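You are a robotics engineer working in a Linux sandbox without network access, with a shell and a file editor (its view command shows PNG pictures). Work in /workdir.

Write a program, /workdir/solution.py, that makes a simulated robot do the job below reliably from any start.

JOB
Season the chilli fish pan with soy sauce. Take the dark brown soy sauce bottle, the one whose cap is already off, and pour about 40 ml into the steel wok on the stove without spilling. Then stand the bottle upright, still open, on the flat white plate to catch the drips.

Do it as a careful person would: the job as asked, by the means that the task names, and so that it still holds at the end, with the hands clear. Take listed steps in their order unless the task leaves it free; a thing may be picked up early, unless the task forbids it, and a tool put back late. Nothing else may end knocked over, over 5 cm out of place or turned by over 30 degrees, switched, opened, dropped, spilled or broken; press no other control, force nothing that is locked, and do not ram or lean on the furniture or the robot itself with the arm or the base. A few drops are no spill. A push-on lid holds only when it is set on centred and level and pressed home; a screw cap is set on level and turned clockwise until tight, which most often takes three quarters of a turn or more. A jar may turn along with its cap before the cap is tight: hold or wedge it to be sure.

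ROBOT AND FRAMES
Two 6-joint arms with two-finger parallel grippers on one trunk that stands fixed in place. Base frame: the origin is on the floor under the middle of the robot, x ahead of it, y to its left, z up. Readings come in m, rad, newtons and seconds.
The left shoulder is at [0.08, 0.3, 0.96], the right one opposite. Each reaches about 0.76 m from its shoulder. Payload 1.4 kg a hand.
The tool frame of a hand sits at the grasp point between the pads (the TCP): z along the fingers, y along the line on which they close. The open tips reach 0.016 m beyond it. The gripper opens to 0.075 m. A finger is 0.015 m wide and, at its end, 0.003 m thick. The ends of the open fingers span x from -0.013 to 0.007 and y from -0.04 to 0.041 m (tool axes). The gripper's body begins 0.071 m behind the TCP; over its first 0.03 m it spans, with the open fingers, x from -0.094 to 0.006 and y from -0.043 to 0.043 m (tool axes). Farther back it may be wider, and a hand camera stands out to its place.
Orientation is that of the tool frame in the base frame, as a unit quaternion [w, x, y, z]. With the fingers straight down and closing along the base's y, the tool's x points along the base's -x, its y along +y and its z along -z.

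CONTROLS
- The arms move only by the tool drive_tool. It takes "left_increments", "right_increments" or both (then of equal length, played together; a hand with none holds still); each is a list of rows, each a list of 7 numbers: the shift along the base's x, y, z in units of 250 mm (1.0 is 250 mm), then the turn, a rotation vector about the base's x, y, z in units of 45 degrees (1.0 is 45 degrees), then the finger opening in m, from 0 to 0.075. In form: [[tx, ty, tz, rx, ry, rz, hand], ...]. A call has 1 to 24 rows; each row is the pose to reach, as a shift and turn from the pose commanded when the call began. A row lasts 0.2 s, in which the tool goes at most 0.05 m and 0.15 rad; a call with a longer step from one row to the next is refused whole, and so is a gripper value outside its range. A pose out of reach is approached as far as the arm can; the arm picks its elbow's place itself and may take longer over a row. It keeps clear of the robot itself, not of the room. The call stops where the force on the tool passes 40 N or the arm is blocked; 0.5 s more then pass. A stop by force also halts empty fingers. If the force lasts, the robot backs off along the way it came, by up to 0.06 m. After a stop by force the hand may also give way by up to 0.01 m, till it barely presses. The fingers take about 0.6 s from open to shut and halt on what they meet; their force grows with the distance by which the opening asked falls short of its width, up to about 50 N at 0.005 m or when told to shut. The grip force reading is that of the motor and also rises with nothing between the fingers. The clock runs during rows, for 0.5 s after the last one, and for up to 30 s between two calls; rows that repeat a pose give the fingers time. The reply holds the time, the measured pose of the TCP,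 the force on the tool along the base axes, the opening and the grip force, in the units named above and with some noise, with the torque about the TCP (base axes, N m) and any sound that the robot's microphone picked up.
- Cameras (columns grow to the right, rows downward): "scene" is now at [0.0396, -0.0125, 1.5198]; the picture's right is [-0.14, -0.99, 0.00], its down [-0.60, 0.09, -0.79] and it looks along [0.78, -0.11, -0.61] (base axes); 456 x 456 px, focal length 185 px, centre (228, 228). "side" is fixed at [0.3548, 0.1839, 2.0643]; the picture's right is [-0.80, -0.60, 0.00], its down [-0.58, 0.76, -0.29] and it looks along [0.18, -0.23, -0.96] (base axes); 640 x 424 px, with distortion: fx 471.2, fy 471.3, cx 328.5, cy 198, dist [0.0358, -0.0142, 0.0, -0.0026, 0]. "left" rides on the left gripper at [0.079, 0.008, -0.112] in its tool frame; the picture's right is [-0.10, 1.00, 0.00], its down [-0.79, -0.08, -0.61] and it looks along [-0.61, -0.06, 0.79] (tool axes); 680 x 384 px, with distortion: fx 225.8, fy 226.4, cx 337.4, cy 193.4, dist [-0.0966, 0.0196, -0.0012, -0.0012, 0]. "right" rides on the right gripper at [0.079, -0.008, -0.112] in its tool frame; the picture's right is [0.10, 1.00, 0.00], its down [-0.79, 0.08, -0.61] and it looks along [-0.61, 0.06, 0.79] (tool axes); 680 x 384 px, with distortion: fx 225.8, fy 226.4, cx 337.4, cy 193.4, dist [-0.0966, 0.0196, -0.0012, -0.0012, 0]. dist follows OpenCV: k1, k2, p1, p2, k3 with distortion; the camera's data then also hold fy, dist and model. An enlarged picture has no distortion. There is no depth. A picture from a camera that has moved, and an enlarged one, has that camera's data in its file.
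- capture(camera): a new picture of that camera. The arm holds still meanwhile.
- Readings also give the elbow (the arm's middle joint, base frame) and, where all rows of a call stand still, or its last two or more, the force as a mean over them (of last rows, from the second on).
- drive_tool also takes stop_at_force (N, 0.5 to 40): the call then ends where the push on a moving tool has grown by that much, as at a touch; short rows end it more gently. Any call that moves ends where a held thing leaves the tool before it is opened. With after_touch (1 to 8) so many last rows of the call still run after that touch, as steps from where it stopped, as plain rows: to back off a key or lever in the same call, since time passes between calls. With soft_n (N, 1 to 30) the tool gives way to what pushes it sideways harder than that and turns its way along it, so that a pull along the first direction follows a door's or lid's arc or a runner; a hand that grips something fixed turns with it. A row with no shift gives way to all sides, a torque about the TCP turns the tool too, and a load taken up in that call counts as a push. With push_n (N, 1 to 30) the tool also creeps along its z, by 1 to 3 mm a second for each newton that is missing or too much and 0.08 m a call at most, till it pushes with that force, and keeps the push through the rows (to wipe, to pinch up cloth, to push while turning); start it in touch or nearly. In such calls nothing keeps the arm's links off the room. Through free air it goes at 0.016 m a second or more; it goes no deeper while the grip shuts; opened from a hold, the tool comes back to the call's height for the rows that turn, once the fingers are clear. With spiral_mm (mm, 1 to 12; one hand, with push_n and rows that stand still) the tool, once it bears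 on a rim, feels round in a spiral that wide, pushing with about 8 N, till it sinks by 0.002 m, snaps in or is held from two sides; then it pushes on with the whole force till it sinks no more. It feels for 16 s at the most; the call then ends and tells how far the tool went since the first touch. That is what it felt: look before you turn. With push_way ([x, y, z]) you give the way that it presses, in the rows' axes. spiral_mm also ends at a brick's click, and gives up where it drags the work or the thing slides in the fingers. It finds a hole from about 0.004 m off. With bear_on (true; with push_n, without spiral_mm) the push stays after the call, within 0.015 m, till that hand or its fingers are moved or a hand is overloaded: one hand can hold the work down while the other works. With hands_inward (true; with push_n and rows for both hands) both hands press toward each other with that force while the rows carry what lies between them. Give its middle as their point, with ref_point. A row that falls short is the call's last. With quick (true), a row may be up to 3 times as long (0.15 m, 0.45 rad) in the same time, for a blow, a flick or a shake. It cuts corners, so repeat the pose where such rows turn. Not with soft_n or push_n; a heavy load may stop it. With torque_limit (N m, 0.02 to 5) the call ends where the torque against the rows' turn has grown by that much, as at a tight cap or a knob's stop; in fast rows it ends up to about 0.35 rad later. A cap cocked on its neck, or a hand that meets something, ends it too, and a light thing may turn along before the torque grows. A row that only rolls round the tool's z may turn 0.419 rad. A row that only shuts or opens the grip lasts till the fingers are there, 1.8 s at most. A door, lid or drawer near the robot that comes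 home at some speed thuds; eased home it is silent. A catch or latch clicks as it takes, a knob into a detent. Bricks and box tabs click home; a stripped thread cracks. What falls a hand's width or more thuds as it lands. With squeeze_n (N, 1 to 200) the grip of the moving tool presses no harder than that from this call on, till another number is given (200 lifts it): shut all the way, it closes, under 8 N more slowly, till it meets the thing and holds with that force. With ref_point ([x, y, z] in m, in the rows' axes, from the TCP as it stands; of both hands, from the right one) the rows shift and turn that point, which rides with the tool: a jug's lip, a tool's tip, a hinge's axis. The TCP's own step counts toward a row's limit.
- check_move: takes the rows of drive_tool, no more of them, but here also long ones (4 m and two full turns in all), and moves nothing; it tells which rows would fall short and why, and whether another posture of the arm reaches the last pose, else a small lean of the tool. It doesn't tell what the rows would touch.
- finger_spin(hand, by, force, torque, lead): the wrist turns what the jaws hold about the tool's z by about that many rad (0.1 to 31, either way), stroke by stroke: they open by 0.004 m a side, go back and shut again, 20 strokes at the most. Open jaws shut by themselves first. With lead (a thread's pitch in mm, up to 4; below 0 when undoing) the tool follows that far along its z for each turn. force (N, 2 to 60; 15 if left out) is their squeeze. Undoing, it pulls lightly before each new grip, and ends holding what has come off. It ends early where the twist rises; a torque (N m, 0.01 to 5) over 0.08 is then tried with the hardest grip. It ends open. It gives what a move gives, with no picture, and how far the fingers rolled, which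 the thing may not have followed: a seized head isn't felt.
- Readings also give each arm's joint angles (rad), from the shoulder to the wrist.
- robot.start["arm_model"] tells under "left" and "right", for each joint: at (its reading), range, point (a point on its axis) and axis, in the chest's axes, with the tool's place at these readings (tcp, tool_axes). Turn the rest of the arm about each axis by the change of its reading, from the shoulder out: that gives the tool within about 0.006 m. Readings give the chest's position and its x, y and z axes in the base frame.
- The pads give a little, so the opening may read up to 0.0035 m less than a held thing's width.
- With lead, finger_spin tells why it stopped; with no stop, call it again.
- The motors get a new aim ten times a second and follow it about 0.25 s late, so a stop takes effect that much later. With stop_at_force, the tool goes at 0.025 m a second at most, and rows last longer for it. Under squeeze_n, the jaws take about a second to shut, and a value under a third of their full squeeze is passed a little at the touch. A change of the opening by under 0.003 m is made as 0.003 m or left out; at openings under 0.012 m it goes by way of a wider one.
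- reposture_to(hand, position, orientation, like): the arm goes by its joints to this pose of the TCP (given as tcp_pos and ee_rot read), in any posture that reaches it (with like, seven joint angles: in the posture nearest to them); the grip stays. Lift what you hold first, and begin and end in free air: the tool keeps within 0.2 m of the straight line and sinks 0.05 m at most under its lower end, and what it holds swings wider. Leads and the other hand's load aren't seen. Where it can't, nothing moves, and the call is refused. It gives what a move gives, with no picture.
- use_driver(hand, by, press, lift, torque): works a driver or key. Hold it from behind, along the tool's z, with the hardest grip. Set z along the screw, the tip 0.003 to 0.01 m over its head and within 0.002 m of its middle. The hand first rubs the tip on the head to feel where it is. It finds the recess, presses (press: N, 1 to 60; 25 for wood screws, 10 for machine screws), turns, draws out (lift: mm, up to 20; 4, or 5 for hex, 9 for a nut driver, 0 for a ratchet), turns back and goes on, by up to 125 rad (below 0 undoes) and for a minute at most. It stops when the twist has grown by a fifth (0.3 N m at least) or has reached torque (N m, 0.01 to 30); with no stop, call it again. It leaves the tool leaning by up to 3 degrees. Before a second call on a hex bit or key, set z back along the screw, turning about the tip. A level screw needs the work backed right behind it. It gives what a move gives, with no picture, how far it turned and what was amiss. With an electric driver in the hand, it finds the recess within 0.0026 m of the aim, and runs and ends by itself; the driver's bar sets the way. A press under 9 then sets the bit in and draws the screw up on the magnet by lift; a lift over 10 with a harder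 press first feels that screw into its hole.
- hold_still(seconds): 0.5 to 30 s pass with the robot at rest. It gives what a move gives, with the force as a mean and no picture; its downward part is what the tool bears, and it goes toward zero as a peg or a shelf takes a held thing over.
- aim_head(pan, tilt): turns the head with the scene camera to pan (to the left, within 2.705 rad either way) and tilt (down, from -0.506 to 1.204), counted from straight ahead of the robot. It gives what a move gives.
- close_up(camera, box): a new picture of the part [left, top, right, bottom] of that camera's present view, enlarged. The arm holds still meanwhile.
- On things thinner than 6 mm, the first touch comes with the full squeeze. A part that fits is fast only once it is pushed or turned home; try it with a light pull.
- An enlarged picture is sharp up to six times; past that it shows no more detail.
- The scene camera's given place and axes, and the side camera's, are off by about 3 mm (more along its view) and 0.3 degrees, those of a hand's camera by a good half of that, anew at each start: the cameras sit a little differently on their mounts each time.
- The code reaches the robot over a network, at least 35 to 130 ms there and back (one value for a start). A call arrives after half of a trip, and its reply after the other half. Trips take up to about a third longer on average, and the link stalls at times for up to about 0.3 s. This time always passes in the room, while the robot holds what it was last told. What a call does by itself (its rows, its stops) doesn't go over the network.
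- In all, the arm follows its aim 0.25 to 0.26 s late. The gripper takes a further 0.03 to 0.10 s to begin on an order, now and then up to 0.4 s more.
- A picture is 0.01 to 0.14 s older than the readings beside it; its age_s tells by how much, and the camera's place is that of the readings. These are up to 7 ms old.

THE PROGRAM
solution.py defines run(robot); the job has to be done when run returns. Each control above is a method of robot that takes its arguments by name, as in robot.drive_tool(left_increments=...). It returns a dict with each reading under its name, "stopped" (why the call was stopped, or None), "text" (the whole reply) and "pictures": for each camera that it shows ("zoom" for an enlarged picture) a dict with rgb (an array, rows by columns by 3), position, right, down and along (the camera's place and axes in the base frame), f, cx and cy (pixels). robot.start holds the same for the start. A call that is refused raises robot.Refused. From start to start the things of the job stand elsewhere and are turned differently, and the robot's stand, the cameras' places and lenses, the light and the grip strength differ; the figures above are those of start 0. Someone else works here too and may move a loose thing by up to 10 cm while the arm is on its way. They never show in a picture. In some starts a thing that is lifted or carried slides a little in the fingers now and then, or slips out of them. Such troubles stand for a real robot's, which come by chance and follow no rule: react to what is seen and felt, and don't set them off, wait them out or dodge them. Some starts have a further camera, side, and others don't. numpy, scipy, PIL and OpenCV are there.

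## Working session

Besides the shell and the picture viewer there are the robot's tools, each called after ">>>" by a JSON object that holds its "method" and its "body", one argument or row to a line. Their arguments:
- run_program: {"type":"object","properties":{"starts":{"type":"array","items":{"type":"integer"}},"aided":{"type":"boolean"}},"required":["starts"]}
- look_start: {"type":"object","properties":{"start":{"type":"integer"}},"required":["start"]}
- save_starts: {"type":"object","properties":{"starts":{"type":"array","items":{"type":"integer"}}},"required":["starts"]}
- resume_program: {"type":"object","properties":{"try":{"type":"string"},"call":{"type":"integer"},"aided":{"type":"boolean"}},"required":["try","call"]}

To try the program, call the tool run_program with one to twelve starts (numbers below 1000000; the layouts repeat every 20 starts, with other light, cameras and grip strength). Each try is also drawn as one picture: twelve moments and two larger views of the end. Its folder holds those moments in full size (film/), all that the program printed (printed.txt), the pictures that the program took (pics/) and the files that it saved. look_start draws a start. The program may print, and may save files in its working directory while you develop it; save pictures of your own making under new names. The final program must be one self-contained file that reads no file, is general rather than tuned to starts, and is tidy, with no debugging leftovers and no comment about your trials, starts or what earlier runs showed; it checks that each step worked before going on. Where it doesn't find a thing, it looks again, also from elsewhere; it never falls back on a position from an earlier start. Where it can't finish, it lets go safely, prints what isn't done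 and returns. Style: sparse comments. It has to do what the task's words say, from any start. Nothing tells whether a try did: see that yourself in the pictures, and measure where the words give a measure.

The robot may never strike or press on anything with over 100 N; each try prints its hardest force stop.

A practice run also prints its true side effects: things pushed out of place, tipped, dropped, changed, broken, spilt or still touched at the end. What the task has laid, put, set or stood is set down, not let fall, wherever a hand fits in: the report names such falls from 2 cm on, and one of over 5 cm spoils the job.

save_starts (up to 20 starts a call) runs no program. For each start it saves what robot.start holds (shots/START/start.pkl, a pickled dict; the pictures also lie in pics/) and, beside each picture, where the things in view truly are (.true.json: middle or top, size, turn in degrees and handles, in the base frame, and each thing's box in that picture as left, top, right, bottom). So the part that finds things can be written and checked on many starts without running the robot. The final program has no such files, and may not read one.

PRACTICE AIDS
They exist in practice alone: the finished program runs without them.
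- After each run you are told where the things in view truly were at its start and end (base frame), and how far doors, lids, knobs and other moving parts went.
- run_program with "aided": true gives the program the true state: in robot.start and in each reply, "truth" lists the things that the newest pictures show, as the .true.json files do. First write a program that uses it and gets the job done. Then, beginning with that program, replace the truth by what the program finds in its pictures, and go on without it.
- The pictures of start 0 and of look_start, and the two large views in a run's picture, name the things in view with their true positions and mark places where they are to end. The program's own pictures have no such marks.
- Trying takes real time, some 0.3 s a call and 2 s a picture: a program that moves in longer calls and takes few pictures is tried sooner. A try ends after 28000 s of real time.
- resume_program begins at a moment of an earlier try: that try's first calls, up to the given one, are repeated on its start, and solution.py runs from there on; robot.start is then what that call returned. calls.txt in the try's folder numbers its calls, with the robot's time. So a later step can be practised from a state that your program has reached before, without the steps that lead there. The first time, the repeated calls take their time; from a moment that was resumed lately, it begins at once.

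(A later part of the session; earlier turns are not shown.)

View /workdir/dev/s.png

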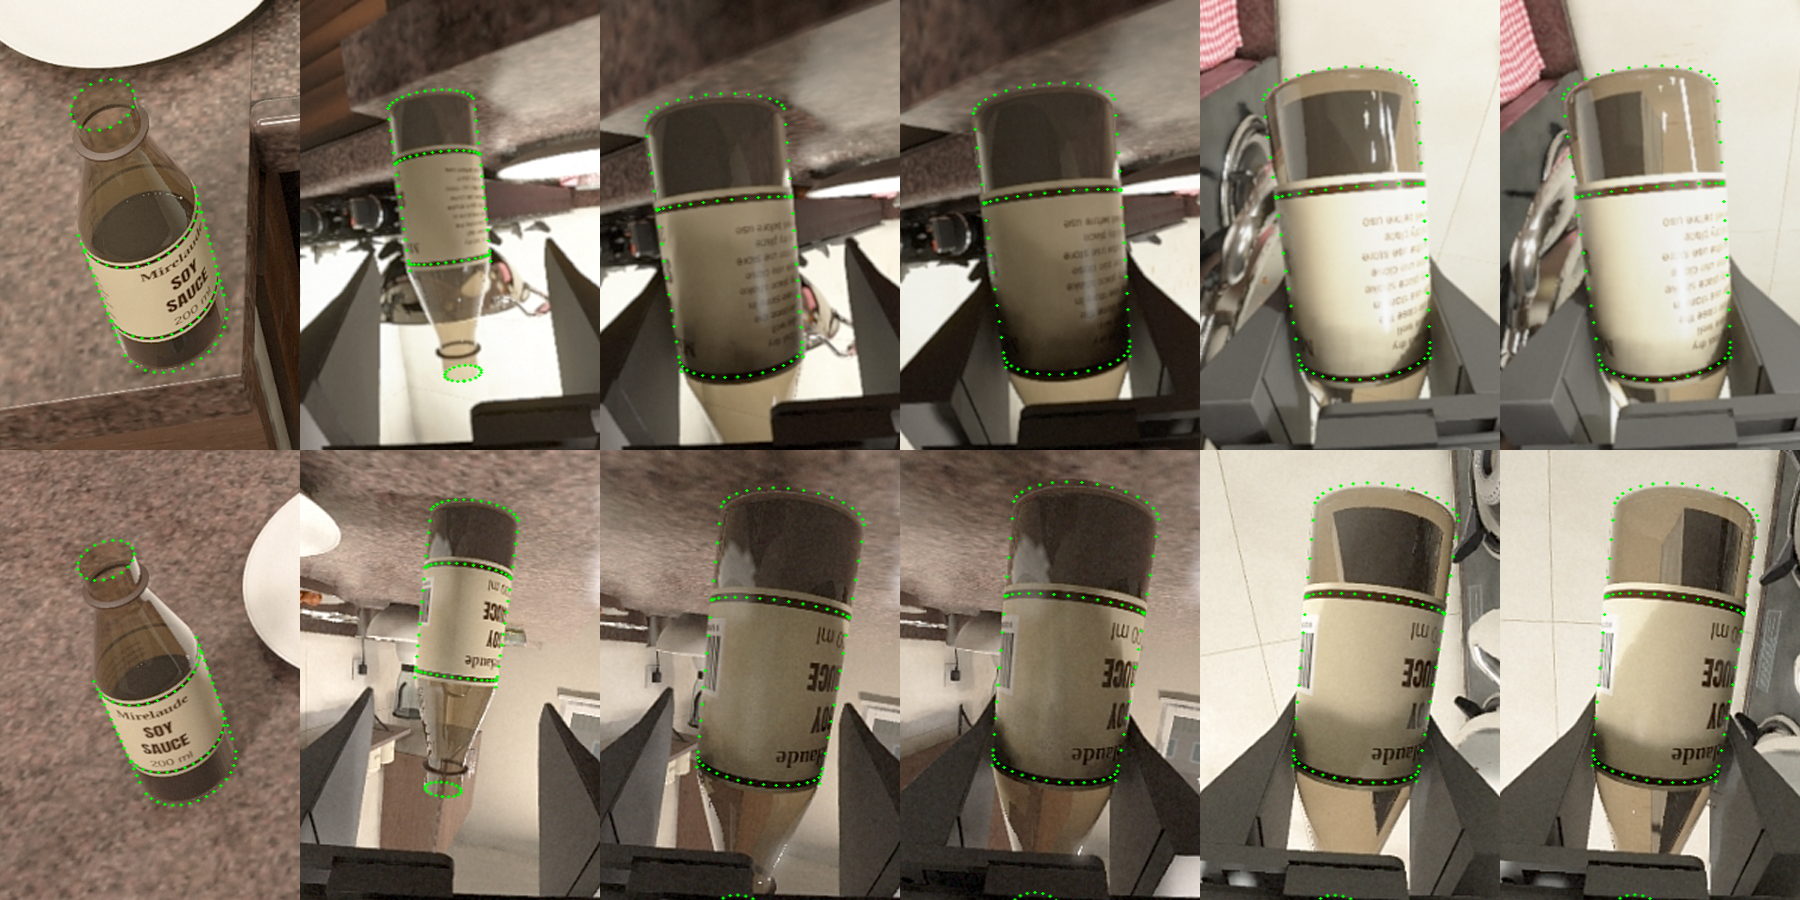

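```bash
cd /workdir; ls; ls dev runs; wc -l dev/*.py
```

```text
dev
pics
runs
shots
solution.py
start0
dev:
cam.py
common.py
exp1.py
exp2.py
g1.py
g2.py
kin.py
lsheet.py
p1.py
p2.py
plan.py
s.png
s1.png
scenes0.png
scenes1.png
see.py
sheet.py
sides.png
summ.py
t1.py
t2.py
z.png

runs:
002_start1
002_start2
002_start3
003_start1
004_start0
004_start6
   30 dev/cam.py
   19 dev/common.py
   95 dev/exp1.py
  107 dev/exp2.py
    8 dev/g1.py
   36 dev/g2.py
   38 dev/kin.py
   12 dev/lsheet.py
    8 dev/p1.py
   16 dev/p2.py
   68 dev/plan.py
  111 dev/see.py
   14 dev/sheet.py
   11 dev/summ.py
   24 dev/t1.py
   23 dev/t2.py
  620 total
```

```bash
cd /workdir; cat dev/kin.py dev/plan.py dev/exp2.py
```

```text
import numpy as np
from scipy.spatial.transform import Rotation as Rot
UP = np.array([0.0, 0.0, 1.0])
def rot(v): return Rot.from_rotvec(v).as_matrix()
def rotvec(R): return Rot.from_matrix(R).as_rotvec()
def unit(v): return np.asarray(v,float)/np.linalg.norm(v)
def hand_rot(heading,pitch):
    h=np.array([np.cos(heading),np.sin(heading),0])
    z=h*np.cos(pitch)-UP*np.sin(pitch)
    y=np.cross(UP,h)
    return np.column_stack([np.cross(y,z),y,z])
class Chain:
    def __init__(s,start,side):
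        m=start['arm_model'][side]
        C=np.array(start['chest axes']).T; o=np.array(start['chest position'])
        s.use=[i for i,a in enumerate(m['axis']) if np.linalg.norm(a)>0.5]
        s.at=np.array(m['at'])[s.use]
        s.lo,s.hi=np.array(m['range'])[s.use].T
        s.points=np.array(m['point'])[s.use]@C.T+o
        s.axes=np.array([unit(C@m['axis'][i]) for i in s.use])
        s.tcp=C@m['tcp']+o
        s.R=Rot.from_matrix(C@np.array(m['tool_axes']).T).as_matrix()
    def fk(s,q):
        R=np.eye(3);t=np.zeros(3);P=[];A=[]
        for p,a,T in zip(s.points,s.axes,Rot.from_rotvec(s.axes*(q-s.at)[:,None]).as_matrix()):
            P.append(R@p+t);A.append(R@a)
            t=t+R@(p-T@p);R=R@T
        return R@s.tcp+t,R@s.R,np.array(P),np.array(A)
    def ik(s,p,R,q):
        q=np.array(q,float)
        for _ in range(60):
            p0,R0,P,A=s.fk(q)
            e=np.r_[p-p0,0.25*rotvec(R@R0.T)]
            if np.linalg.norm(e)<2e-4: return q
            J=np.vstack([np.cross(A,p0-P).T,0.25*A.T])
            d=np.linalg.solve(J.T@J+1e-4*np.eye(6),J.T@e)
            q=np.clip(q+d*min(1,0.4/np.abs(d).max()),s.lo,s.hi)
        return None
from scipy.optimize import least_squares
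COUNTER=0.91
WOK_R,WOK_TOP,WOK_HANDLES=0.149,1.131,0.195
BOTTLE_R,BOTTLE_H,NECK_R=0.0255,0.168,0.012
PITCH=np.radians(21); GRIP_H=0.083
HAND=np.array([[x,y,z,0.003] for x in (-0.094,-0.044,0.006) for y in (-0.043,0.043) for z in (-0.071,-0.11)]
    +[[x,y,z,0.003] for x,z in ((-0.003,0.014),(-0.05,-0.03),(0.006,-0.03)) for y in (-0.04,0.04)]
    +[[0.079,0,-0.117,0.02],[0.03,0,-0.125,0.012],[-0.1,0,-0.1,0.018],[-0.044,0,-0.135,0.036],[-0.044,0,-0.17,0.042]])
def seg_dist(P,a,b):
    t=np.clip((P-a)@(b-a)/((b-a)@(b-a)),0,1)
    return np.linalg.norm(P-a-t[:,None]*(b-a),axis=1)
def skimmer_line(wok,way):
    u=np.array([np.cos(way),np.sin(way),0]); c=np.r_[wok[:2],0]
    return c-0.03*u+1.045*UP,c+0.255*u+1.183*UP
def clearance(B,wok,way):
    P,r=B[:,:3],B[:,3]
    out=np.linalg.norm(P[:,:2]-wok[:2],axis=1)-WOK_HANDLES; up=P[:,2]-WOK_TOP
    d=np.where((out>0)&(up>0),np.hypot(out,up),np.maximum(out,up))
    d=np.minimum(d,seg_dist(P,*skimmer_line(wok,way))-0.025)
    return np.minimum(d,P[:,2]-COUNTER)-r
def balls(chain,q,foot,axis):
    p,R,P,A=chain.fk(q)
    out=[np.c_[p+HAND[:,:3]@R.T,HAND[:,3]]]
    out.append(np.c_[P[2]+np.linspace(0,1,7)[:,None]*(P[3]-P[2]),np.full(7,0.04)])
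    if foot is not None:
        s=np.array([0.012,0.05,0.1,0.155])
        out.append(np.c_[p+(foot+s[:,None]*axis)@R.T,[0.028,0.026,0.026,0.017]])
    return np.vstack(out)
def rolled(q,d): return q+np.array([0,0,0,0,0,d])
def plan_pour(chain,wok,way,foot,axis):
    best=None
    base=chain.points[0]; az=np.arctan2(wok[1]-base[1],wok[0]-base[0])
    sk=[np.r_[e[:2],0] for e in skimmer_line(wok,way)]
    front=unit(np.array([0,0,1.0])-axis[2]*axis)
    for sg in (1,-1):
        roll=sg*np.sign(chain.axes[5]@chain.R[:,2])
        def cost(q):
            p,R,P,A=chain.fk(q); a=R@axis
            lip=p+R@foot+BOTTLE_H*a
            land=np.r_[lip[:2]+0.015*a[:2],0]
            off=np.linalg.norm(land[:2]-wok[:2])
            near=np.concatenate([clearance(balls(chain,rolled(q,roll*d),foot,axis),wok,way) for d in (-0.22,0.0,0.15)])
            tool=min(seg_dist(land[None],*sk)[0]-0.008,np.linalg.norm(land-sk[0])-0.05)
            return np.r_[200*(a[2]-np.cos(np.radians(86))),25*((R@front)[2]+np.sin(np.radians(4))),
                8*off,100*max(0,off-0.08),60*max(0,0.025-tool),20*(lip[2]-1.18),5*max(0,0.95-q[2]),40*max(0,0.65-q[2]),
                0.4*(q[4]-np.pi/2),150*np.maximum(0,0.02-near),10*np.maximum(0,np.r_[chain.lo+0.25-q,q-chain.hi+0.25])]
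        for yaw in (-0.4,0.4):
            q0=np.array([az*chain.axes[0][2],0.4,1.4,0,np.pi/2+yaw,roll*1.5])
            f=least_squares(cost,q0,max_nfev=40)
            if f.x[5]*roll>0 and (best is None or f.cost<best[0]): best=(f.cost,f.x,roll)
    return best

def spline(knots,n):
    t=np.linspace(0,1,n)[:,None]
    return (1-t)**3*knots[0]+3*t*(1-t)**2*knots[1]+3*t**2*(1-t)*knots[2]+t**3*knots[3]
def route(chain,qa,qb,wok,way,foot,axis):
    gap=lambda q: clearance(balls(chain,q,foot,axis),wok,way)
    lean=lambda q: np.arccos((chain.fk(q)[1]@axis)[2])
    t=np.linspace(0,1,14)[1:-1,None]
    need=np.minimum(0.045,np.minimum(gap(qa)+0.08*t,gap(qb)+0.08*(1-t)))
    most=max(lean(qa),lean(qb))
    x0=np.r_[(2*qa+qb)/3,(qa+2*qb)/3]
    def cost(x):
        Q=spline([qa,x[:6],x[6:],qb],14)[1:-1]
        return np.r_[x-x0,100*np.maximum(0,need-[gap(q) for q in Q]).ravel(),[10*max(0,lean(q)-most) for q in Q],
            10*np.maximum(0,min(0.8,qa[2],qb[2])-Q[:,2]),10*np.maximum(0,np.r_[chain.lo+0.1-Q,Q-chain.hi+0.1]).ravel()]
    x=least_squares(cost,x0,max_nfev=15).x
    return spline([qa,x[:6],x[6:],qb],60)
import pickle
LOG=[]
class Arm:
    def __init__(s,robot,side):
        s.robot=robot;s.side=side;s.chain=Chain(robot.start,side);s.note(robot.start);s.gap=0.075
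    def note(s,r):
        s.r=r
        s.p=np.array(r[s.side+'_tcp_pos']);w,x,y,z=r[s.side+'_ee_rot']
        s.R=Rot.from_quat([x,y,z,w]).as_matrix()
        s.q=np.array(r[s.side+'_joint angles'])[s.chain.use]
        return r
    def rows(s,poses,**kw):
        p0,R0=s.p,s.R
        for i in range(0,len(poses),20):
            ch=poses[i:i+20]
            rows=[[*((p-p0)/0.25),*(rotvec(R@R0.T)/(np.pi/4)),s.gap] for p,R in ch]
            r=s.note(s.robot.drive_tool(**{s.side+'_increments':[[float(v) for v in x] for x in rows]},**kw))
            ex={k:v for k,v in r.items() if 'reach' in k or 'sound' in k}
            if r['stopped'] or ex: print('!!',r['stopped'],ex)
            p0,R0=ch[-1]
        return r
    def line(s,p,R,dp=0.03,dr=0.1,**kw):
        v=rotvec(R@s.R.T)
        n=int(max(1,np.ceil(np.linalg.norm(p-s.p)/dp),np.ceil(np.linalg.norm(v)/dr)))
        r=s.rows([(s.p+(p-s.p)*t,rot(v*t)@s.R) for t in np.arange(1,n+1)/n],**kw)
        print('t %.1f err'%r['clock'],((s.p-p)*1000).round(1),np.degrees(rotvec(s.R@R.T)).round(1),'q',s.q,'F',r[s.side+'_ft_force'])
        return r
def proj(p,X):
    d=np.array(X)-p['position']
    z=d@p['along']
    return p['cx']+p['f']*(d@p['right'])/z, p['cy']+p['f']*(d@p['down'])/z

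def follow(A,Q,dp=0.02,dr=0.07):
    P=[A.chain.fk(q)[:2] for q in Q]
    p0,R0=A.chain.fk(A.q)[:2]
    keep=[];last=P[0]
    for k,(p,R) in enumerate(P[1:]):
        if np.linalg.norm(p-last[0])>dp or np.linalg.norm(rotvec(R@last[1].T))>dr or k==len(P)-2:
            keep.append((p,R));last=(p,R)
    r=A.rows([(p-p0+A.p,R@R0.T@A.R) for p,R in keep])
    print('t %.1f follow dq'%r['clock'],(A.q-Q[-1]).round(3),'model',((p0-A.p)*0+A.chain.fk(A.q)[0]-A.p).round(4))
def run(robot):
    s=robot.start
    TT={t['name']:t for t in s['truth']}
    T={n:np.array(t['centre']) for n,t in TT.items()}
    b,w,pl=T['soy sauce bottle'],T['steel kadai'],T['serving plate']
    way=np.radians(TT['steel skimmer']['yaw'])
    side='left' if w[1]>-0.3 else 'right'
    A=Arm(robot,side); c=A.chain; base=A.chain.points[0]
    az=lambda p: np.arctan2(p[1]-base[1],p[0]-base[0])
    th=PITCH
    def rec(tag,r):
        bt=[t for t in r['truth'] if t['name']=='soy sauce bottle']
        LOG.append((tag,r,A.p,A.R,A.q))
        if bt and tag=='hand': print(len(LOG)-1,tag,[v for k,v in bt[0].items() if k not in('name','size')])
    def zoom(cam,X,h):
        u,v=proj(s['pictures'][cam],X)
        rec('zoom '+cam,robot.close_up(camera=cam,box=[int(u-h),int(v-h),int(u+h),int(v+h)]))
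    def hand(): rec('hand',robot.capture(camera=side))
    def hz(box): rec('hz',robot.close_up(camera=side,box=box))
    zoom('scene',b,32)
    a0=az(A.p)
    A.line(np.r_[base[:2]+0.25*np.array([np.cos(a0),np.sin(a0)]),1.17],hand_rot(a0,th))
    R=hand_rot(az(b),th); g=np.r_[b[:2],COUNTER+GRIP_H]
    pre=g-0.085*R[:,2]
    A.line(np.r_[pre[:2],1.17],R)
    A.line(pre,R); A.line(pre,R)
    hand(); hz([240,0,440,130]); hz([240,110,440,240])
    A.line(g,R,dp=0.015); A.line(g,R)
    hand()
    A.gap=0.0
    r=A.rows([(A.p,A.R)]*6,squeeze_n=200); print('gap',r[side+'_finger_gap'],r[side+'_grasp_force'])
    hand()
    A.line(g+[0,0,0.11],R)
    hand()
    axis=hand_rot(0,PITCH).T@UP; foot=-GRIP_H*axis
    cost,q,roll=plan_pour(c,w,way,foot,axis)
    q0=rolled(q,-0.22*roll)
    follow(A,route(c,A.q,q0,w,way,foot,axis))
    follow(A,np.linspace(A.q,q0,10))
    def tilt(): return np.degrees(np.arccos((A.R@axis)[2]))
    cx=325 if side=='left' else 350
    def look():
        print('read tilt %.2f'%tilt(),A.p)
        hand(); hz([cx-80,0,cx+80,90]); hz([cx-80,195,cx+80,285])
    def turn(d):
        follow(A,np.linspace(A.q,rolled(A.q,d*roll),10),dr=0.03)
    look(); zoom('side',w,90)
    for d in (0.1,0.05,0.04,0.03,0.02,0.02):
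        turn(d); look()
        if d<0.035:
            robot.hold_still(seconds=1); hand(); robot.hold_still(seconds=2); hand()
    zoom('side',w,90)
    turn(-0.16); look(); turn(-0.1); look()
    R=hand_rot(az(b),th)
    qb=c.ik(g+[0,0,0.11],R,[0,0,2,0.3,1.57,0])
    follow(A,route(c,A.q,qb,w,way,foot,axis))
    A.line(g+[0,0,0.02],R);A.line(g-[0,0,0.004],R,dp=0.005)
    hand()
    A.gap=0.075
    A.rows([(A.p,A.R)]*4)
    A.line(A.p-0.1*R[:,2],R)
    A.line(np.r_[A.p[:2],1.17],R)
    A.line(np.r_[base[:2]+0.25*np.array([np.cos(a0),np.sin(a0)]),1.17],hand_rot(a0,th))
    zoom('scene',b,32); zoom('side',w,90)
    pickle.dump(LOG,open('log.pkl','wb'))
    print('.'*1500)
```

```bash
cd /workdir; cat dev/cam.py dev/see.py dev/common.py dev/p2.py dev/lsheet.py dev/sheet.py
```

```text
import cv2
class View:
    def __init__(s,pic):
        s.rgb=np.asarray(pic['rgb']); s.h,s.w=s.rgb.shape[:2]
        s.pos=np.array(pic['position'],float)
        s.axes=Rot.from_matrix(np.column_stack([pic['right'],pic['down'],pic['along']])).as_matrix()
        s.f=np.array([pic['f'],pic.get('fy',pic['f'])]); s.c=np.array([pic['cx'],pic['cy']])-0.5
        s.dist=pic.get('dist')
        s.img=s.rgb.astype(np.float32)
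    def project(s,P):
        d=(np.asarray(P)-s.pos)@s.axes
        n=d[...,:2]/np.maximum(d[...,2:],1e-3)
        if s.dist is not None:
            k1,k2,p1,p2,k3=s.dist
            x,y=n[...,0],n[...,1]; r2=np.minimum(x*x+y*y,4.0); k=1+r2*(k1+r2*(k2+r2*k3))
            n=np.stack([x*k+2*p1*x*y+p2*(r2+2*x*x),y*k+p1*(r2+2*y*y)+2*p2*x*y],-1)
        return n*s.f+s.c
    def rays(s,uv):
        uv=np.asarray(uv,float); n=(uv-s.c)/s.f
        if s.dist is not None:
            n=cv2.undistortPoints(n.reshape(-1,1,2),np.eye(3),np.asarray(s.dist,float)).reshape(n.shape)
        d=np.concatenate([n,np.ones_like(n[...,:1])],-1)@s.axes.T
        return d/np.linalg.norm(d,axis=-1,keepdims=True)
    def inside(s,uv,m=1):
        return (uv[...,0]>m)&(uv[...,0]<s.w-1-m)&(uv[...,1]>m)&(uv[...,1]<s.h-1-m)
def sample(img,uv):
    flat=np.asarray(uv,np.float32).reshape(-1,2); n=len(flat)
    grid=np.zeros((-(-n//1000)*1000,2),np.float32); grid[:n]=flat
    out=cv2.remap(img,grid.reshape(-1,1000,2),None,cv2.INTER_LINEAR,borderMode=cv2.BORDER_REPLICATE)
    return out.reshape((-1,)+img.shape[2:])[:n].reshape(uv.shape[:-1]+img.shape[2:])
from scipy.optimize import least_squares
from scipy.ndimage import gaussian_filter1d, maximum_filter
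COUNTER=0.91
PLATE_R,PLATE_TOP,PLATE_FLOOR=0.099,0.93,0.916
WOK_R,WOK_TOP,WOK_HANDLES=0.149,1.131,0.195
BOTTLE_R,BOTTLE_H=0.0255,0.168
LABEL=(0.028,0.0934); STRIPES=np.array([0.0313,0.0903])
def log_gray(view,blur=0.0):
    g=view.img.mean(2)
    return np.log((cv2.GaussianBlur(g,(0,0),blur) if blur else g)+8)
def ring(n):
    a=np.arange(n)*2*np.pi/n
    return np.c_[np.cos(a),np.sin(a),np.zeros(n)]
def floor_grid(z,step,lo=(0.15,-0.85),hi=(0.9,0.85)):
    x,y=np.meshgrid(np.arange(lo[0],hi[0],step),np.arange(lo[1],hi[1],step),indexing='ij')
    return np.stack([x,y,np.full_like(x,z)],-1)
def peaks(grid,score,size,count):
    i=np.flatnonzero(score==maximum_filter(score,size))
    i=i[np.argsort(-score.ravel()[i])[:count]]
    return list(zip(grid.reshape(-1,3)[i],score.ravel()[i]))
def disc_guesses(view,radius,z):
    g=log_gray(view,0.7); grid=floor_grid(z,0.008)
    at=lambda r: sample(g,view.project(grid[:,:,None]+r*ring(32)))
    inner=at(radius-0.008)
    score=np.clip(inner-at(radius+0.012),-0.3,0.7).mean(-1)+0.3*(at(0.5*radius).mean(-1)-np.percentile(g,90))
    return peaks(grid,np.where(view.inside(view.project(grid),5),score,-9),9,4)
def fit_disc(view,centre,radius):
    g=log_gray(view,0.8); c=np.array(centre,float); z=c[2]; U=ring(120)
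    for reach in (18,8,4):
        uv=view.project(c+radius*U)
        t=np.roll(uv,-1,0)-np.roll(uv,1,0); n=np.c_[t[:,1],-t[:,0]]/np.linalg.norm(t,axis=1)[:,None]
        n*=np.sign(((uv-uv.mean(0))*n).sum(1))[:,None]
        d=np.arange(-reach,reach+0.1,0.25)
        P=uv[:,None]+d[None,:,None]*n[:,None]
        drop=sample(g,P-1.5*n[:,None])-sample(g,P+1.5*n[:,None])
        ok=(drop.max(1)>0.25)&view.inside(uv,3)
        edge=uv+d[drop.argmax(1),None]*n
        miss=lambda c: ((view.project(c+radius*U)-edge)*n).sum(1)
        c=least_squares(lambda c: np.r_[miss(c)[ok],(c[2]-z)/0.005],c,loss='cauchy',f_scale=reach/6,x_scale=0.01).x
    return c,np.mean(ok&(np.abs(miss(c))<1.5))
def around(view,feet,axis):
    o=view.pos-feet; o=o-(o@axis)[...,None]*axis
    d=np.linalg.norm(o,axis=-1,keepdims=True)
    return o/d,np.cross(axis,o/d),d
def on_label(view,feet,axis,angles,heights,radius=BOTTLE_R):
    e1,e2,_=around(view,feet,axis)
    a=np.radians(angles)[:,None]
    P=feet[...,None,:]+radius*(np.cos(a)*e1[...,None,:]+np.sin(a)*e2[...,None,:])
    return view.project(P[...,None,:,:]+np.asarray(heights)[:,None,None]*axis)
def bottle_guesses(view):
    L=np.log(cv2.GaussianBlur(view.img,(0,0),0.6)+8)
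    F=np.dstack([L.mean(2),L[...,1]-L[...,2]-0.5*(L[...,0]-L[...,1])])
    grid=floor_grid(COUNTER,0.005)
    at=lambda *a: sample(F,on_label(view,grid,UP,*a))
    label=at([-45,-15,15,45],[0.042,0.06,0.08]).mean((2,3))
    rest=np.stack([at([-25,25],[0.012]).mean((2,3)),at([-25,25],[0.108]).mean((2,3)),
        at([-90],[0.045,0.075],0.04).mean((2,3)),at([90],[0.045,0.075],0.04).mean((2,3))],2)
    d=label[:,:,None]-rest
    score=np.clip(d[...,0],-0.2,0.6).mean(2)+2*np.clip(d[...,1],-0.1,0.15).mean(2)
    return peaks(grid,np.where(view.inside(view.project(grid+0.06*UP),5),score,-9),11,5)
def stripe_score(view,g,feet,axis):
    s=np.r_[STRIPES[0]+np.array([-0.0022,0,0.0032]),STRIPES[1]+np.array([-0.0032,0,0.0022])]
    uv=on_label(view,feet,axis,[-52,-27,0,27,52],s); v=sample(g,uv)
    low=np.clip(np.minimum(v[...,0,:]+0.15,v[...,2,:])-v[...,1,:],-0.2,0.5).mean(-1)
    high=np.clip(np.minimum(v[...,5,:]+0.15,v[...,3,:])-v[...,4,:],-0.2,0.5).mean(-1)
    return (low+high+np.minimum(low,high))*view.inside(uv[...,1,2,:])*view.inside(uv[...,4,2,:])/1.5
def across(axis):
    e=unit(np.cross(axis,[0.6,0.8,0.0] if abs(axis[2])>0.6 else UP))
    return np.array([e,np.cross(axis,e)])
def cylinder_hits(view,rays,foot,axis,radius):
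    o=view.pos-foot; so,sd=o@axis,rays@axis
    o,d=o-so*axis,rays-sd[:,None]*axis
    t=-(d@o)/(d*d).sum(1); miss=np.linalg.norm(o+t[:,None]*d,axis=1)
    return so+sd*(t-np.sqrt(np.maximum(radius**2-miss**2,1e-7)/(d*d).sum(1))),miss
def fit_bottle(view,foot,axis,lean=0.1,sides=(0.008,0.09)):
    E=across(axis); x=np.zeros(5); soft=cv2.GaussianBlur(np.sqrt(view.img),(0,0),0.6); g=log_gray(view)
    pose=lambda x:(foot+x[:3]-0.06*x[3:]@E,unit(axis+x[3:]@E))
    A=np.linspace(-64,64,21); H=np.linspace(*sides,24)
    for reach in (0.005,0.0025,0.0012):
        f,a=pose(x); d=np.arange(-min(reach,0.003),min(reach,0.003),0.0001)
        arcs=[]
        for s in STRIPES:
            at=lambda k: sample(g,on_label(view,f,a,A,s+d+k))
            dip=np.minimum(at(-0.002),at(0.002))-(at(-0.0008)+at(0)+at(0.0008))/3
            uv=on_label(view,f,a,A,s+d)[gaussian_filter1d(dip,3,axis=0).argmax(0),np.arange(len(A))]
            arcs+=[(*p,s) for p in uv[(dip.max(0)>0.15)&view.inside(uv)]]
        arcs=np.array(arcs).reshape(-1,3)
        if len(arcs)<10: return foot,axis,0.0
        e1,e2,dist=around(view,f,a); c=BOTTLE_R/dist[0]; d=np.arange(-reach,reach,0.0001); edges=[]
        for sign in (-1,1):
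            n=c*e1+sign*np.sqrt(1-c*c)*e2
            P=f+H[:,None,None]*a+(BOTTLE_R+d)[:,None]*n
            step=np.linalg.norm(sample(soft,view.project(P+0.0005*n))-sample(soft,view.project(P-0.0005*n)),axis=-1)
            step=gaussian_filter1d(step,0.8,axis=0)*np.exp(-0.3*(d/reach)**2)
            uv=view.project(P[np.arange(len(H)),step.argmax(1)])
            edges+=list(uv[(step.max(1)>0.6)&view.inside(uv)])
        rays=view.rays(np.vstack([arcs[:,:2]]+edges)); k=len(arcs)
        def miss(x):
            s,r=cylinder_hits(view,rays,*pose(x),BOTTLE_R)
            return 1000*np.r_[s[:k]-arcs[:,2],r[k:]-BOTTLE_R]
        x=least_squares(lambda x: np.r_[miss(x),x[:3]/0.1,0.2*x[3:]/lean],x,loss='cauchy',f_scale=reach*200,x_scale=[0.01]*3+[0.1]*2).x
    good=np.abs(miss(x))<0.5
    return *pose(x),min(good[:k].sum()/(2*len(A)),1.5*good[k:].sum()/(2*len(H)))
def search_bottle(view,foot,axis,spans,steps,leans=(0.0,)):
    g=log_gray(view); e1,e2,_=around(view,foot,axis)
    box=np.stack(np.meshgrid(*[np.arange(-a,a+1e-6,b) for a,b in zip(spans,steps)],indexing='ij'),-1)
    grid=foot+box@np.array([e1,e2,axis]); found=[]
    for lean in leans:
        a=unit(axis+lean*e2); feet=grid-0.06*lean*e2
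        found+=[(sc,p,a) for p,sc in peaks(feet,np.array([stripe_score(view,g,f,a) for f in feet]),5,2)]
    return sorted(found,key=lambda f:-f[0])[:4]
exec(open('dev/kin.py').read()); exec(open('dev/cam.py').read())
import pickle,json,glob,sys,time
from PIL import Image
np.set_printoptions(precision=4,suppress=True,linewidth=170)
def load(f):
    d=json.load(open(f+'.json')); d['rgb']=np.array(Image.open(f+'.png').convert('RGB')); return View(d)
def lv(L,i): return View(list(L[i][1]['pictures'].values())[0])
def save(ims,cols,name='dev/s.png'):
    H=max(i.shape[0] for i in ims);w=max(i.shape[1] for i in ims)
    S=np.zeros((H*((len(ims)+cols-1)//cols),w*cols,3),np.uint8)
    for k,i in enumerate(ims): S[(k//cols)*H:(k//cols)*H+i.shape[0],(k%cols)*w:(k%cols)*w+i.shape[1]]=i
    cv2.imwrite(name,S[:,:,::-1])
def draw_bottle(v,f,a,k=1):
    im=cv2.resize((255*(v.rgb/255.)**0.7).astype(np.uint8),None,fx=k,fy=k,interpolation=cv2.INTER_CUBIC)
    P=list(on_label(v,f,a,np.linspace(-75,75,16),[0.0,*STRIPES]).reshape(-1,2))+list(on_label(v,f,a,np.linspace(0,360,20),[0.168],0.0124).reshape(-1,2))
    an=np.degrees(np.arccos(BOTTLE_R/around(v,f,a)[2][0]))
    P+=list(on_label(v,f,a,[-an,an],np.linspace(0.005,0.095,15)).reshape(-1,2))
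    for p in P: cv2.circle(im,tuple(int(x) for x in ((p+.5)*k-.5)*16),16,(0,255,0),-1,cv2.LINE_AA,4)
    return im
exec(open('dev/common.py').read()); exec(open('dev/see.py').read())
ims=[]
for run,b in (('004_start0',[0.402,0.114,0.91]),('004_start6',[0.502,-0.093,0.91])):
    L=pickle.load(open(f'runs/{run}/log.pkl','rb'))
    for i in (0,1,4,5,7,20):
        v=lv(L,i); t=time.time(); _,r,p,R,q=L[i]
        f,a=np.array(b),UP
        if i>=5: a=R@L[4][3].T@UP; f=p-0.083*a
        if i==0: C=search_bottle(v,f,a,(0.02,0.02,0),(0.0007,0.001,1))
        else: C=search_bottle(v,f,a,(0.03,0.035,0.045),(0.005,0.0035,0.0013),(-0.1,-0.033,0.033,0.1))
        t1=time.time()
        F=[fit_bottle(v,c[1],c[2],0.005 if i==0 else 0.1) for c in C]
        f2,a2,qual=max(F,key=lambda x:x[2])
        print(run,i,['%.2f'%c[0] for c in C],['%.2f'%x[2] for x in F],f2-f,a2-a,'tool',R.T@(f2+0.083*a2-p),R.T@a2,'%.1f %.1f'%(t1-t,time.time()-t1))
        im=draw_bottle(v,f2,a2,1 if i==0 else 1.5); ims.append(im[:450,80:380] if i==0 else im[:450,350:650])
save(ims,6)
import sys,pickle,cv2,numpy as np
L=pickle.load(open(sys.argv[1]+'/log.pkl','rb'))
cols=int(sys.argv[2]);w=int(sys.argv[3])
ims=[]
for n in sys.argv[4:]:
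    im=list(L[int(n)][1]['pictures'].values())[0]['rgb']
    im=cv2.resize(im,(w,int(w*im.shape[0]/im.shape[1])),interpolation=cv2.INTER_AREA)
    cv2.putText(im,n,(3,15),0,0.5,(0,255,0),1); ims.append(im)
H=max(i.shape[0] for i in ims)
S=np.zeros((H*((len(ims)+cols-1)//cols),w*cols,3),np.uint8)
for k,i in enumerate(ims): S[(k//cols)*H:(k//cols)*H+i.shape[0],(k%cols)*w:(k%cols+1)*w]=i
cv2.imwrite('dev/s.png',S[:,:,::-1])
import sys,glob
from PIL import Image, ImageDraw
def sheet(files,cols,out,w=None):
    ims=[Image.open(f).convert('RGB') for f in files]
    if w: ims=[i.resize((w,int(i.height*w/i.width)),Image.LANCZOS) for i in ims]
    W=max(i.width for i in ims);H=max(i.height for i in ims)
    S=Image.new('RGB',(W*cols,H*((len(ims)+cols-1)//cols)))
    for k,(i,f) in enumerate(zip(ims,files)):
        ImageDraw.Draw(i).text((3,3),f.split('/')[-1],fill=(0,255,0))
        S.paste(i,((k%cols)*W,(k//cols)*H))
    S.save(out)
if __name__=='__main__':
    d=sys.argv[1]; cols=int(sys.argv[2]); w=int(sys.argv[3])
    sheet([glob.glob(f'{d}/pics/{int(n):03d}_*.png')[0] for n in sys.argv[4:]],cols,'dev/s.png',w or None)
```

View /workdir/start0/pics/000_scene.png

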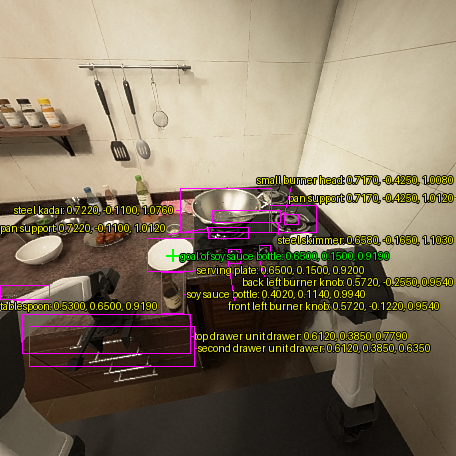

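```bash
cd /workdir; python dev/lsheet.py runs/004_start0 3 600 1 4 5 7 8 9 20 21 22 30 31 32; cat shots/0/pics/000_scene.true.json | head -c 3000; ls shots/0 shots/0/pics; ls runs/004_start0 runs/004_start0/film
```

```text
{"time_s": 0.0, "things": [{"name": "soy sauce bottle", "centre": [0.402, 0.114, 0.994], "size": [0.051, 0.051, 0.168], "yaw": -46.0, "tilt": 0, "foot_top_z": [0.91, 1.078], "box": [161, 272, 183, 313]}, {"name": "steel kadai", "centre": [0.722, -0.11, 1.076], "size": [0.385, 0.298, 0.11], "yaw": -89.0, "tilt": 0, "foot_top_z": [1.021, 1.131], "handles": [[0.726, -0.291, 1.124], [0.718, 0.071, 1.124]], "box": [180, 188, 271, 232]}, {"name": "serving plate", "centre": [0.65, 0.15, 0.92], "size": [0.2, 0.197, 0.02], "yaw": -90.0, "tilt": 0, "foot_top_z": [0.91, 0.93], "box": [147, 238, 193, 271]}, {"name": "back left burner knob", "centre": [0.572, -0.255, 0.954], "handles": [[0.553, -0.255, 0.954]], "moves": "turns", "axis": [-1.0, 0.0, 0.0], "pivot": [0.575, -0.255, 0.954], "now": 0.0, "shut_open": [0.0, 170.0], "box": [259, 245, 270, 259]}, {"name": "back right burner knob", "centre": [0.572, -0.388, 0.954], "handles": [[0.553, -0.388, 0.954]], "moves": "turns", "axis": [-1.0, 0.0, 0.0], "pivot": [0.575, -0.388, 0.954], "now": 0.0, "shut_open": [0.0, 170.0]}, {"name": "front left burner knob", "centre": [0.572, -0.122, 0.954], "handles": [[0.553, -0.122, 0.954]], "moves": "turns", "axis": [-1.0, 0.0, 0.0], "pivot": [0.575, -0.122, 0.954], "now": 0.0, "shut_open": [0.0, 170.0], "box": [228, 249, 240, 263]}, {"name": "bottle cap", "centre": [0.55, 0.45, 0.918], "size": [0.031, 0.031, 0.016], "yaw": -90.0, "tilt": 0, "foot_top_z": [0.91, 0.926]}, {"name": "front right burner knob", "centre": [0.572, -0.521, 0.954], "handles": [[0.553, -0.521, 0.954]],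 "moves": "turns", "axis": [-1.0, 0.0, 0.0], "pivot": [0.575, -0.521, 0.954], "now": 0.0, "shut_open": [0.0, 170.0]}, {"name": "igniter button", "centre": [0.59, -0.057, 0.951], "handles": [[0.585, -0.057, 0.951]], "moves": "slides", "axis": [1.0, 0.0, 0.0], "now": -0.0, "shut_open": [0.0, 0.006]}, {"name": "top drawer unit drawer", "centre": [0.612, 0.385, 0.779], "handles": [[0.367, 0.385, 0.797]], "moves": "slides", "axis": [-1.0, 0.0, 0.0], "now": 0.0, "shut_open": [0.0, 0.475], "box": [22, 314, 190, 353]}, {"name": "pan support", "centre": [0.717, -0.425, 1.012], "size": [0.226, 0.226, 0.039], "yaw": -41.0, "tilt": 0, "foot_top_z": [0.993, 1.032], "box": [269, 205, 316, 232]}, {"name": "small burner head", "centre": [0.717, -0.425, 1.008], "size": [0.068, 0.068, 0.017], "yaw": -40.0, "tilt": 0, "foot_top_z": [1.0, 1.017], "box": [284, 214, 298, 224]}, {"name": "steel skimmer", "centre": [0.658, -0.165, 1.103], "size": [0.341, 0.097, 0.105], "yaw": -142.0, "tilt": 10, "foot_top_z": [1.022, 1.185], "handles": [[0.582, -0.224, 1.146]], "box": [212, 210, 280, 222]}, {"name": "tablespoon", "centre": [0.53, 0.65, 0.919], "size": [0.204, 0.042, 0.018], "yaw": -90.0, "tilt": 0, "foot_top_z": [0.91, 0.928], "handles": [[0.53, 0.678, 0.919]], "box": [0, 285, 49, 299]}, {"name": "pan support", "centre": [0.722, -0.11, 1.012], "size": [0.226, 0.226, 0.039], "yaw": -43.0, "tilt": 0, "foot_top_z": [0.993, 1.032shots/0:
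pics
start.pkl

shots/0/pics:
000_left.json
000_left.png
000_left.true.json
000_right.json
000_right.png
000_right.true.json
000_scene.json
000_scene.png
000_scene.true.json
000_side.json
000_side.png
000_side.true.json
runs/004_start0:
calls.txt
film
film.png
log.pkl
pics
printed.txt
solution.py

runs/004_start0/film:
00_0s.png
01_6s.png
02_12s.png
03_18s.png
04_24s.png
05_29s.png
06_29s.png
07_34s.png
08_40s.png
09_46s.png
10_52s.png
11_55s.png
```

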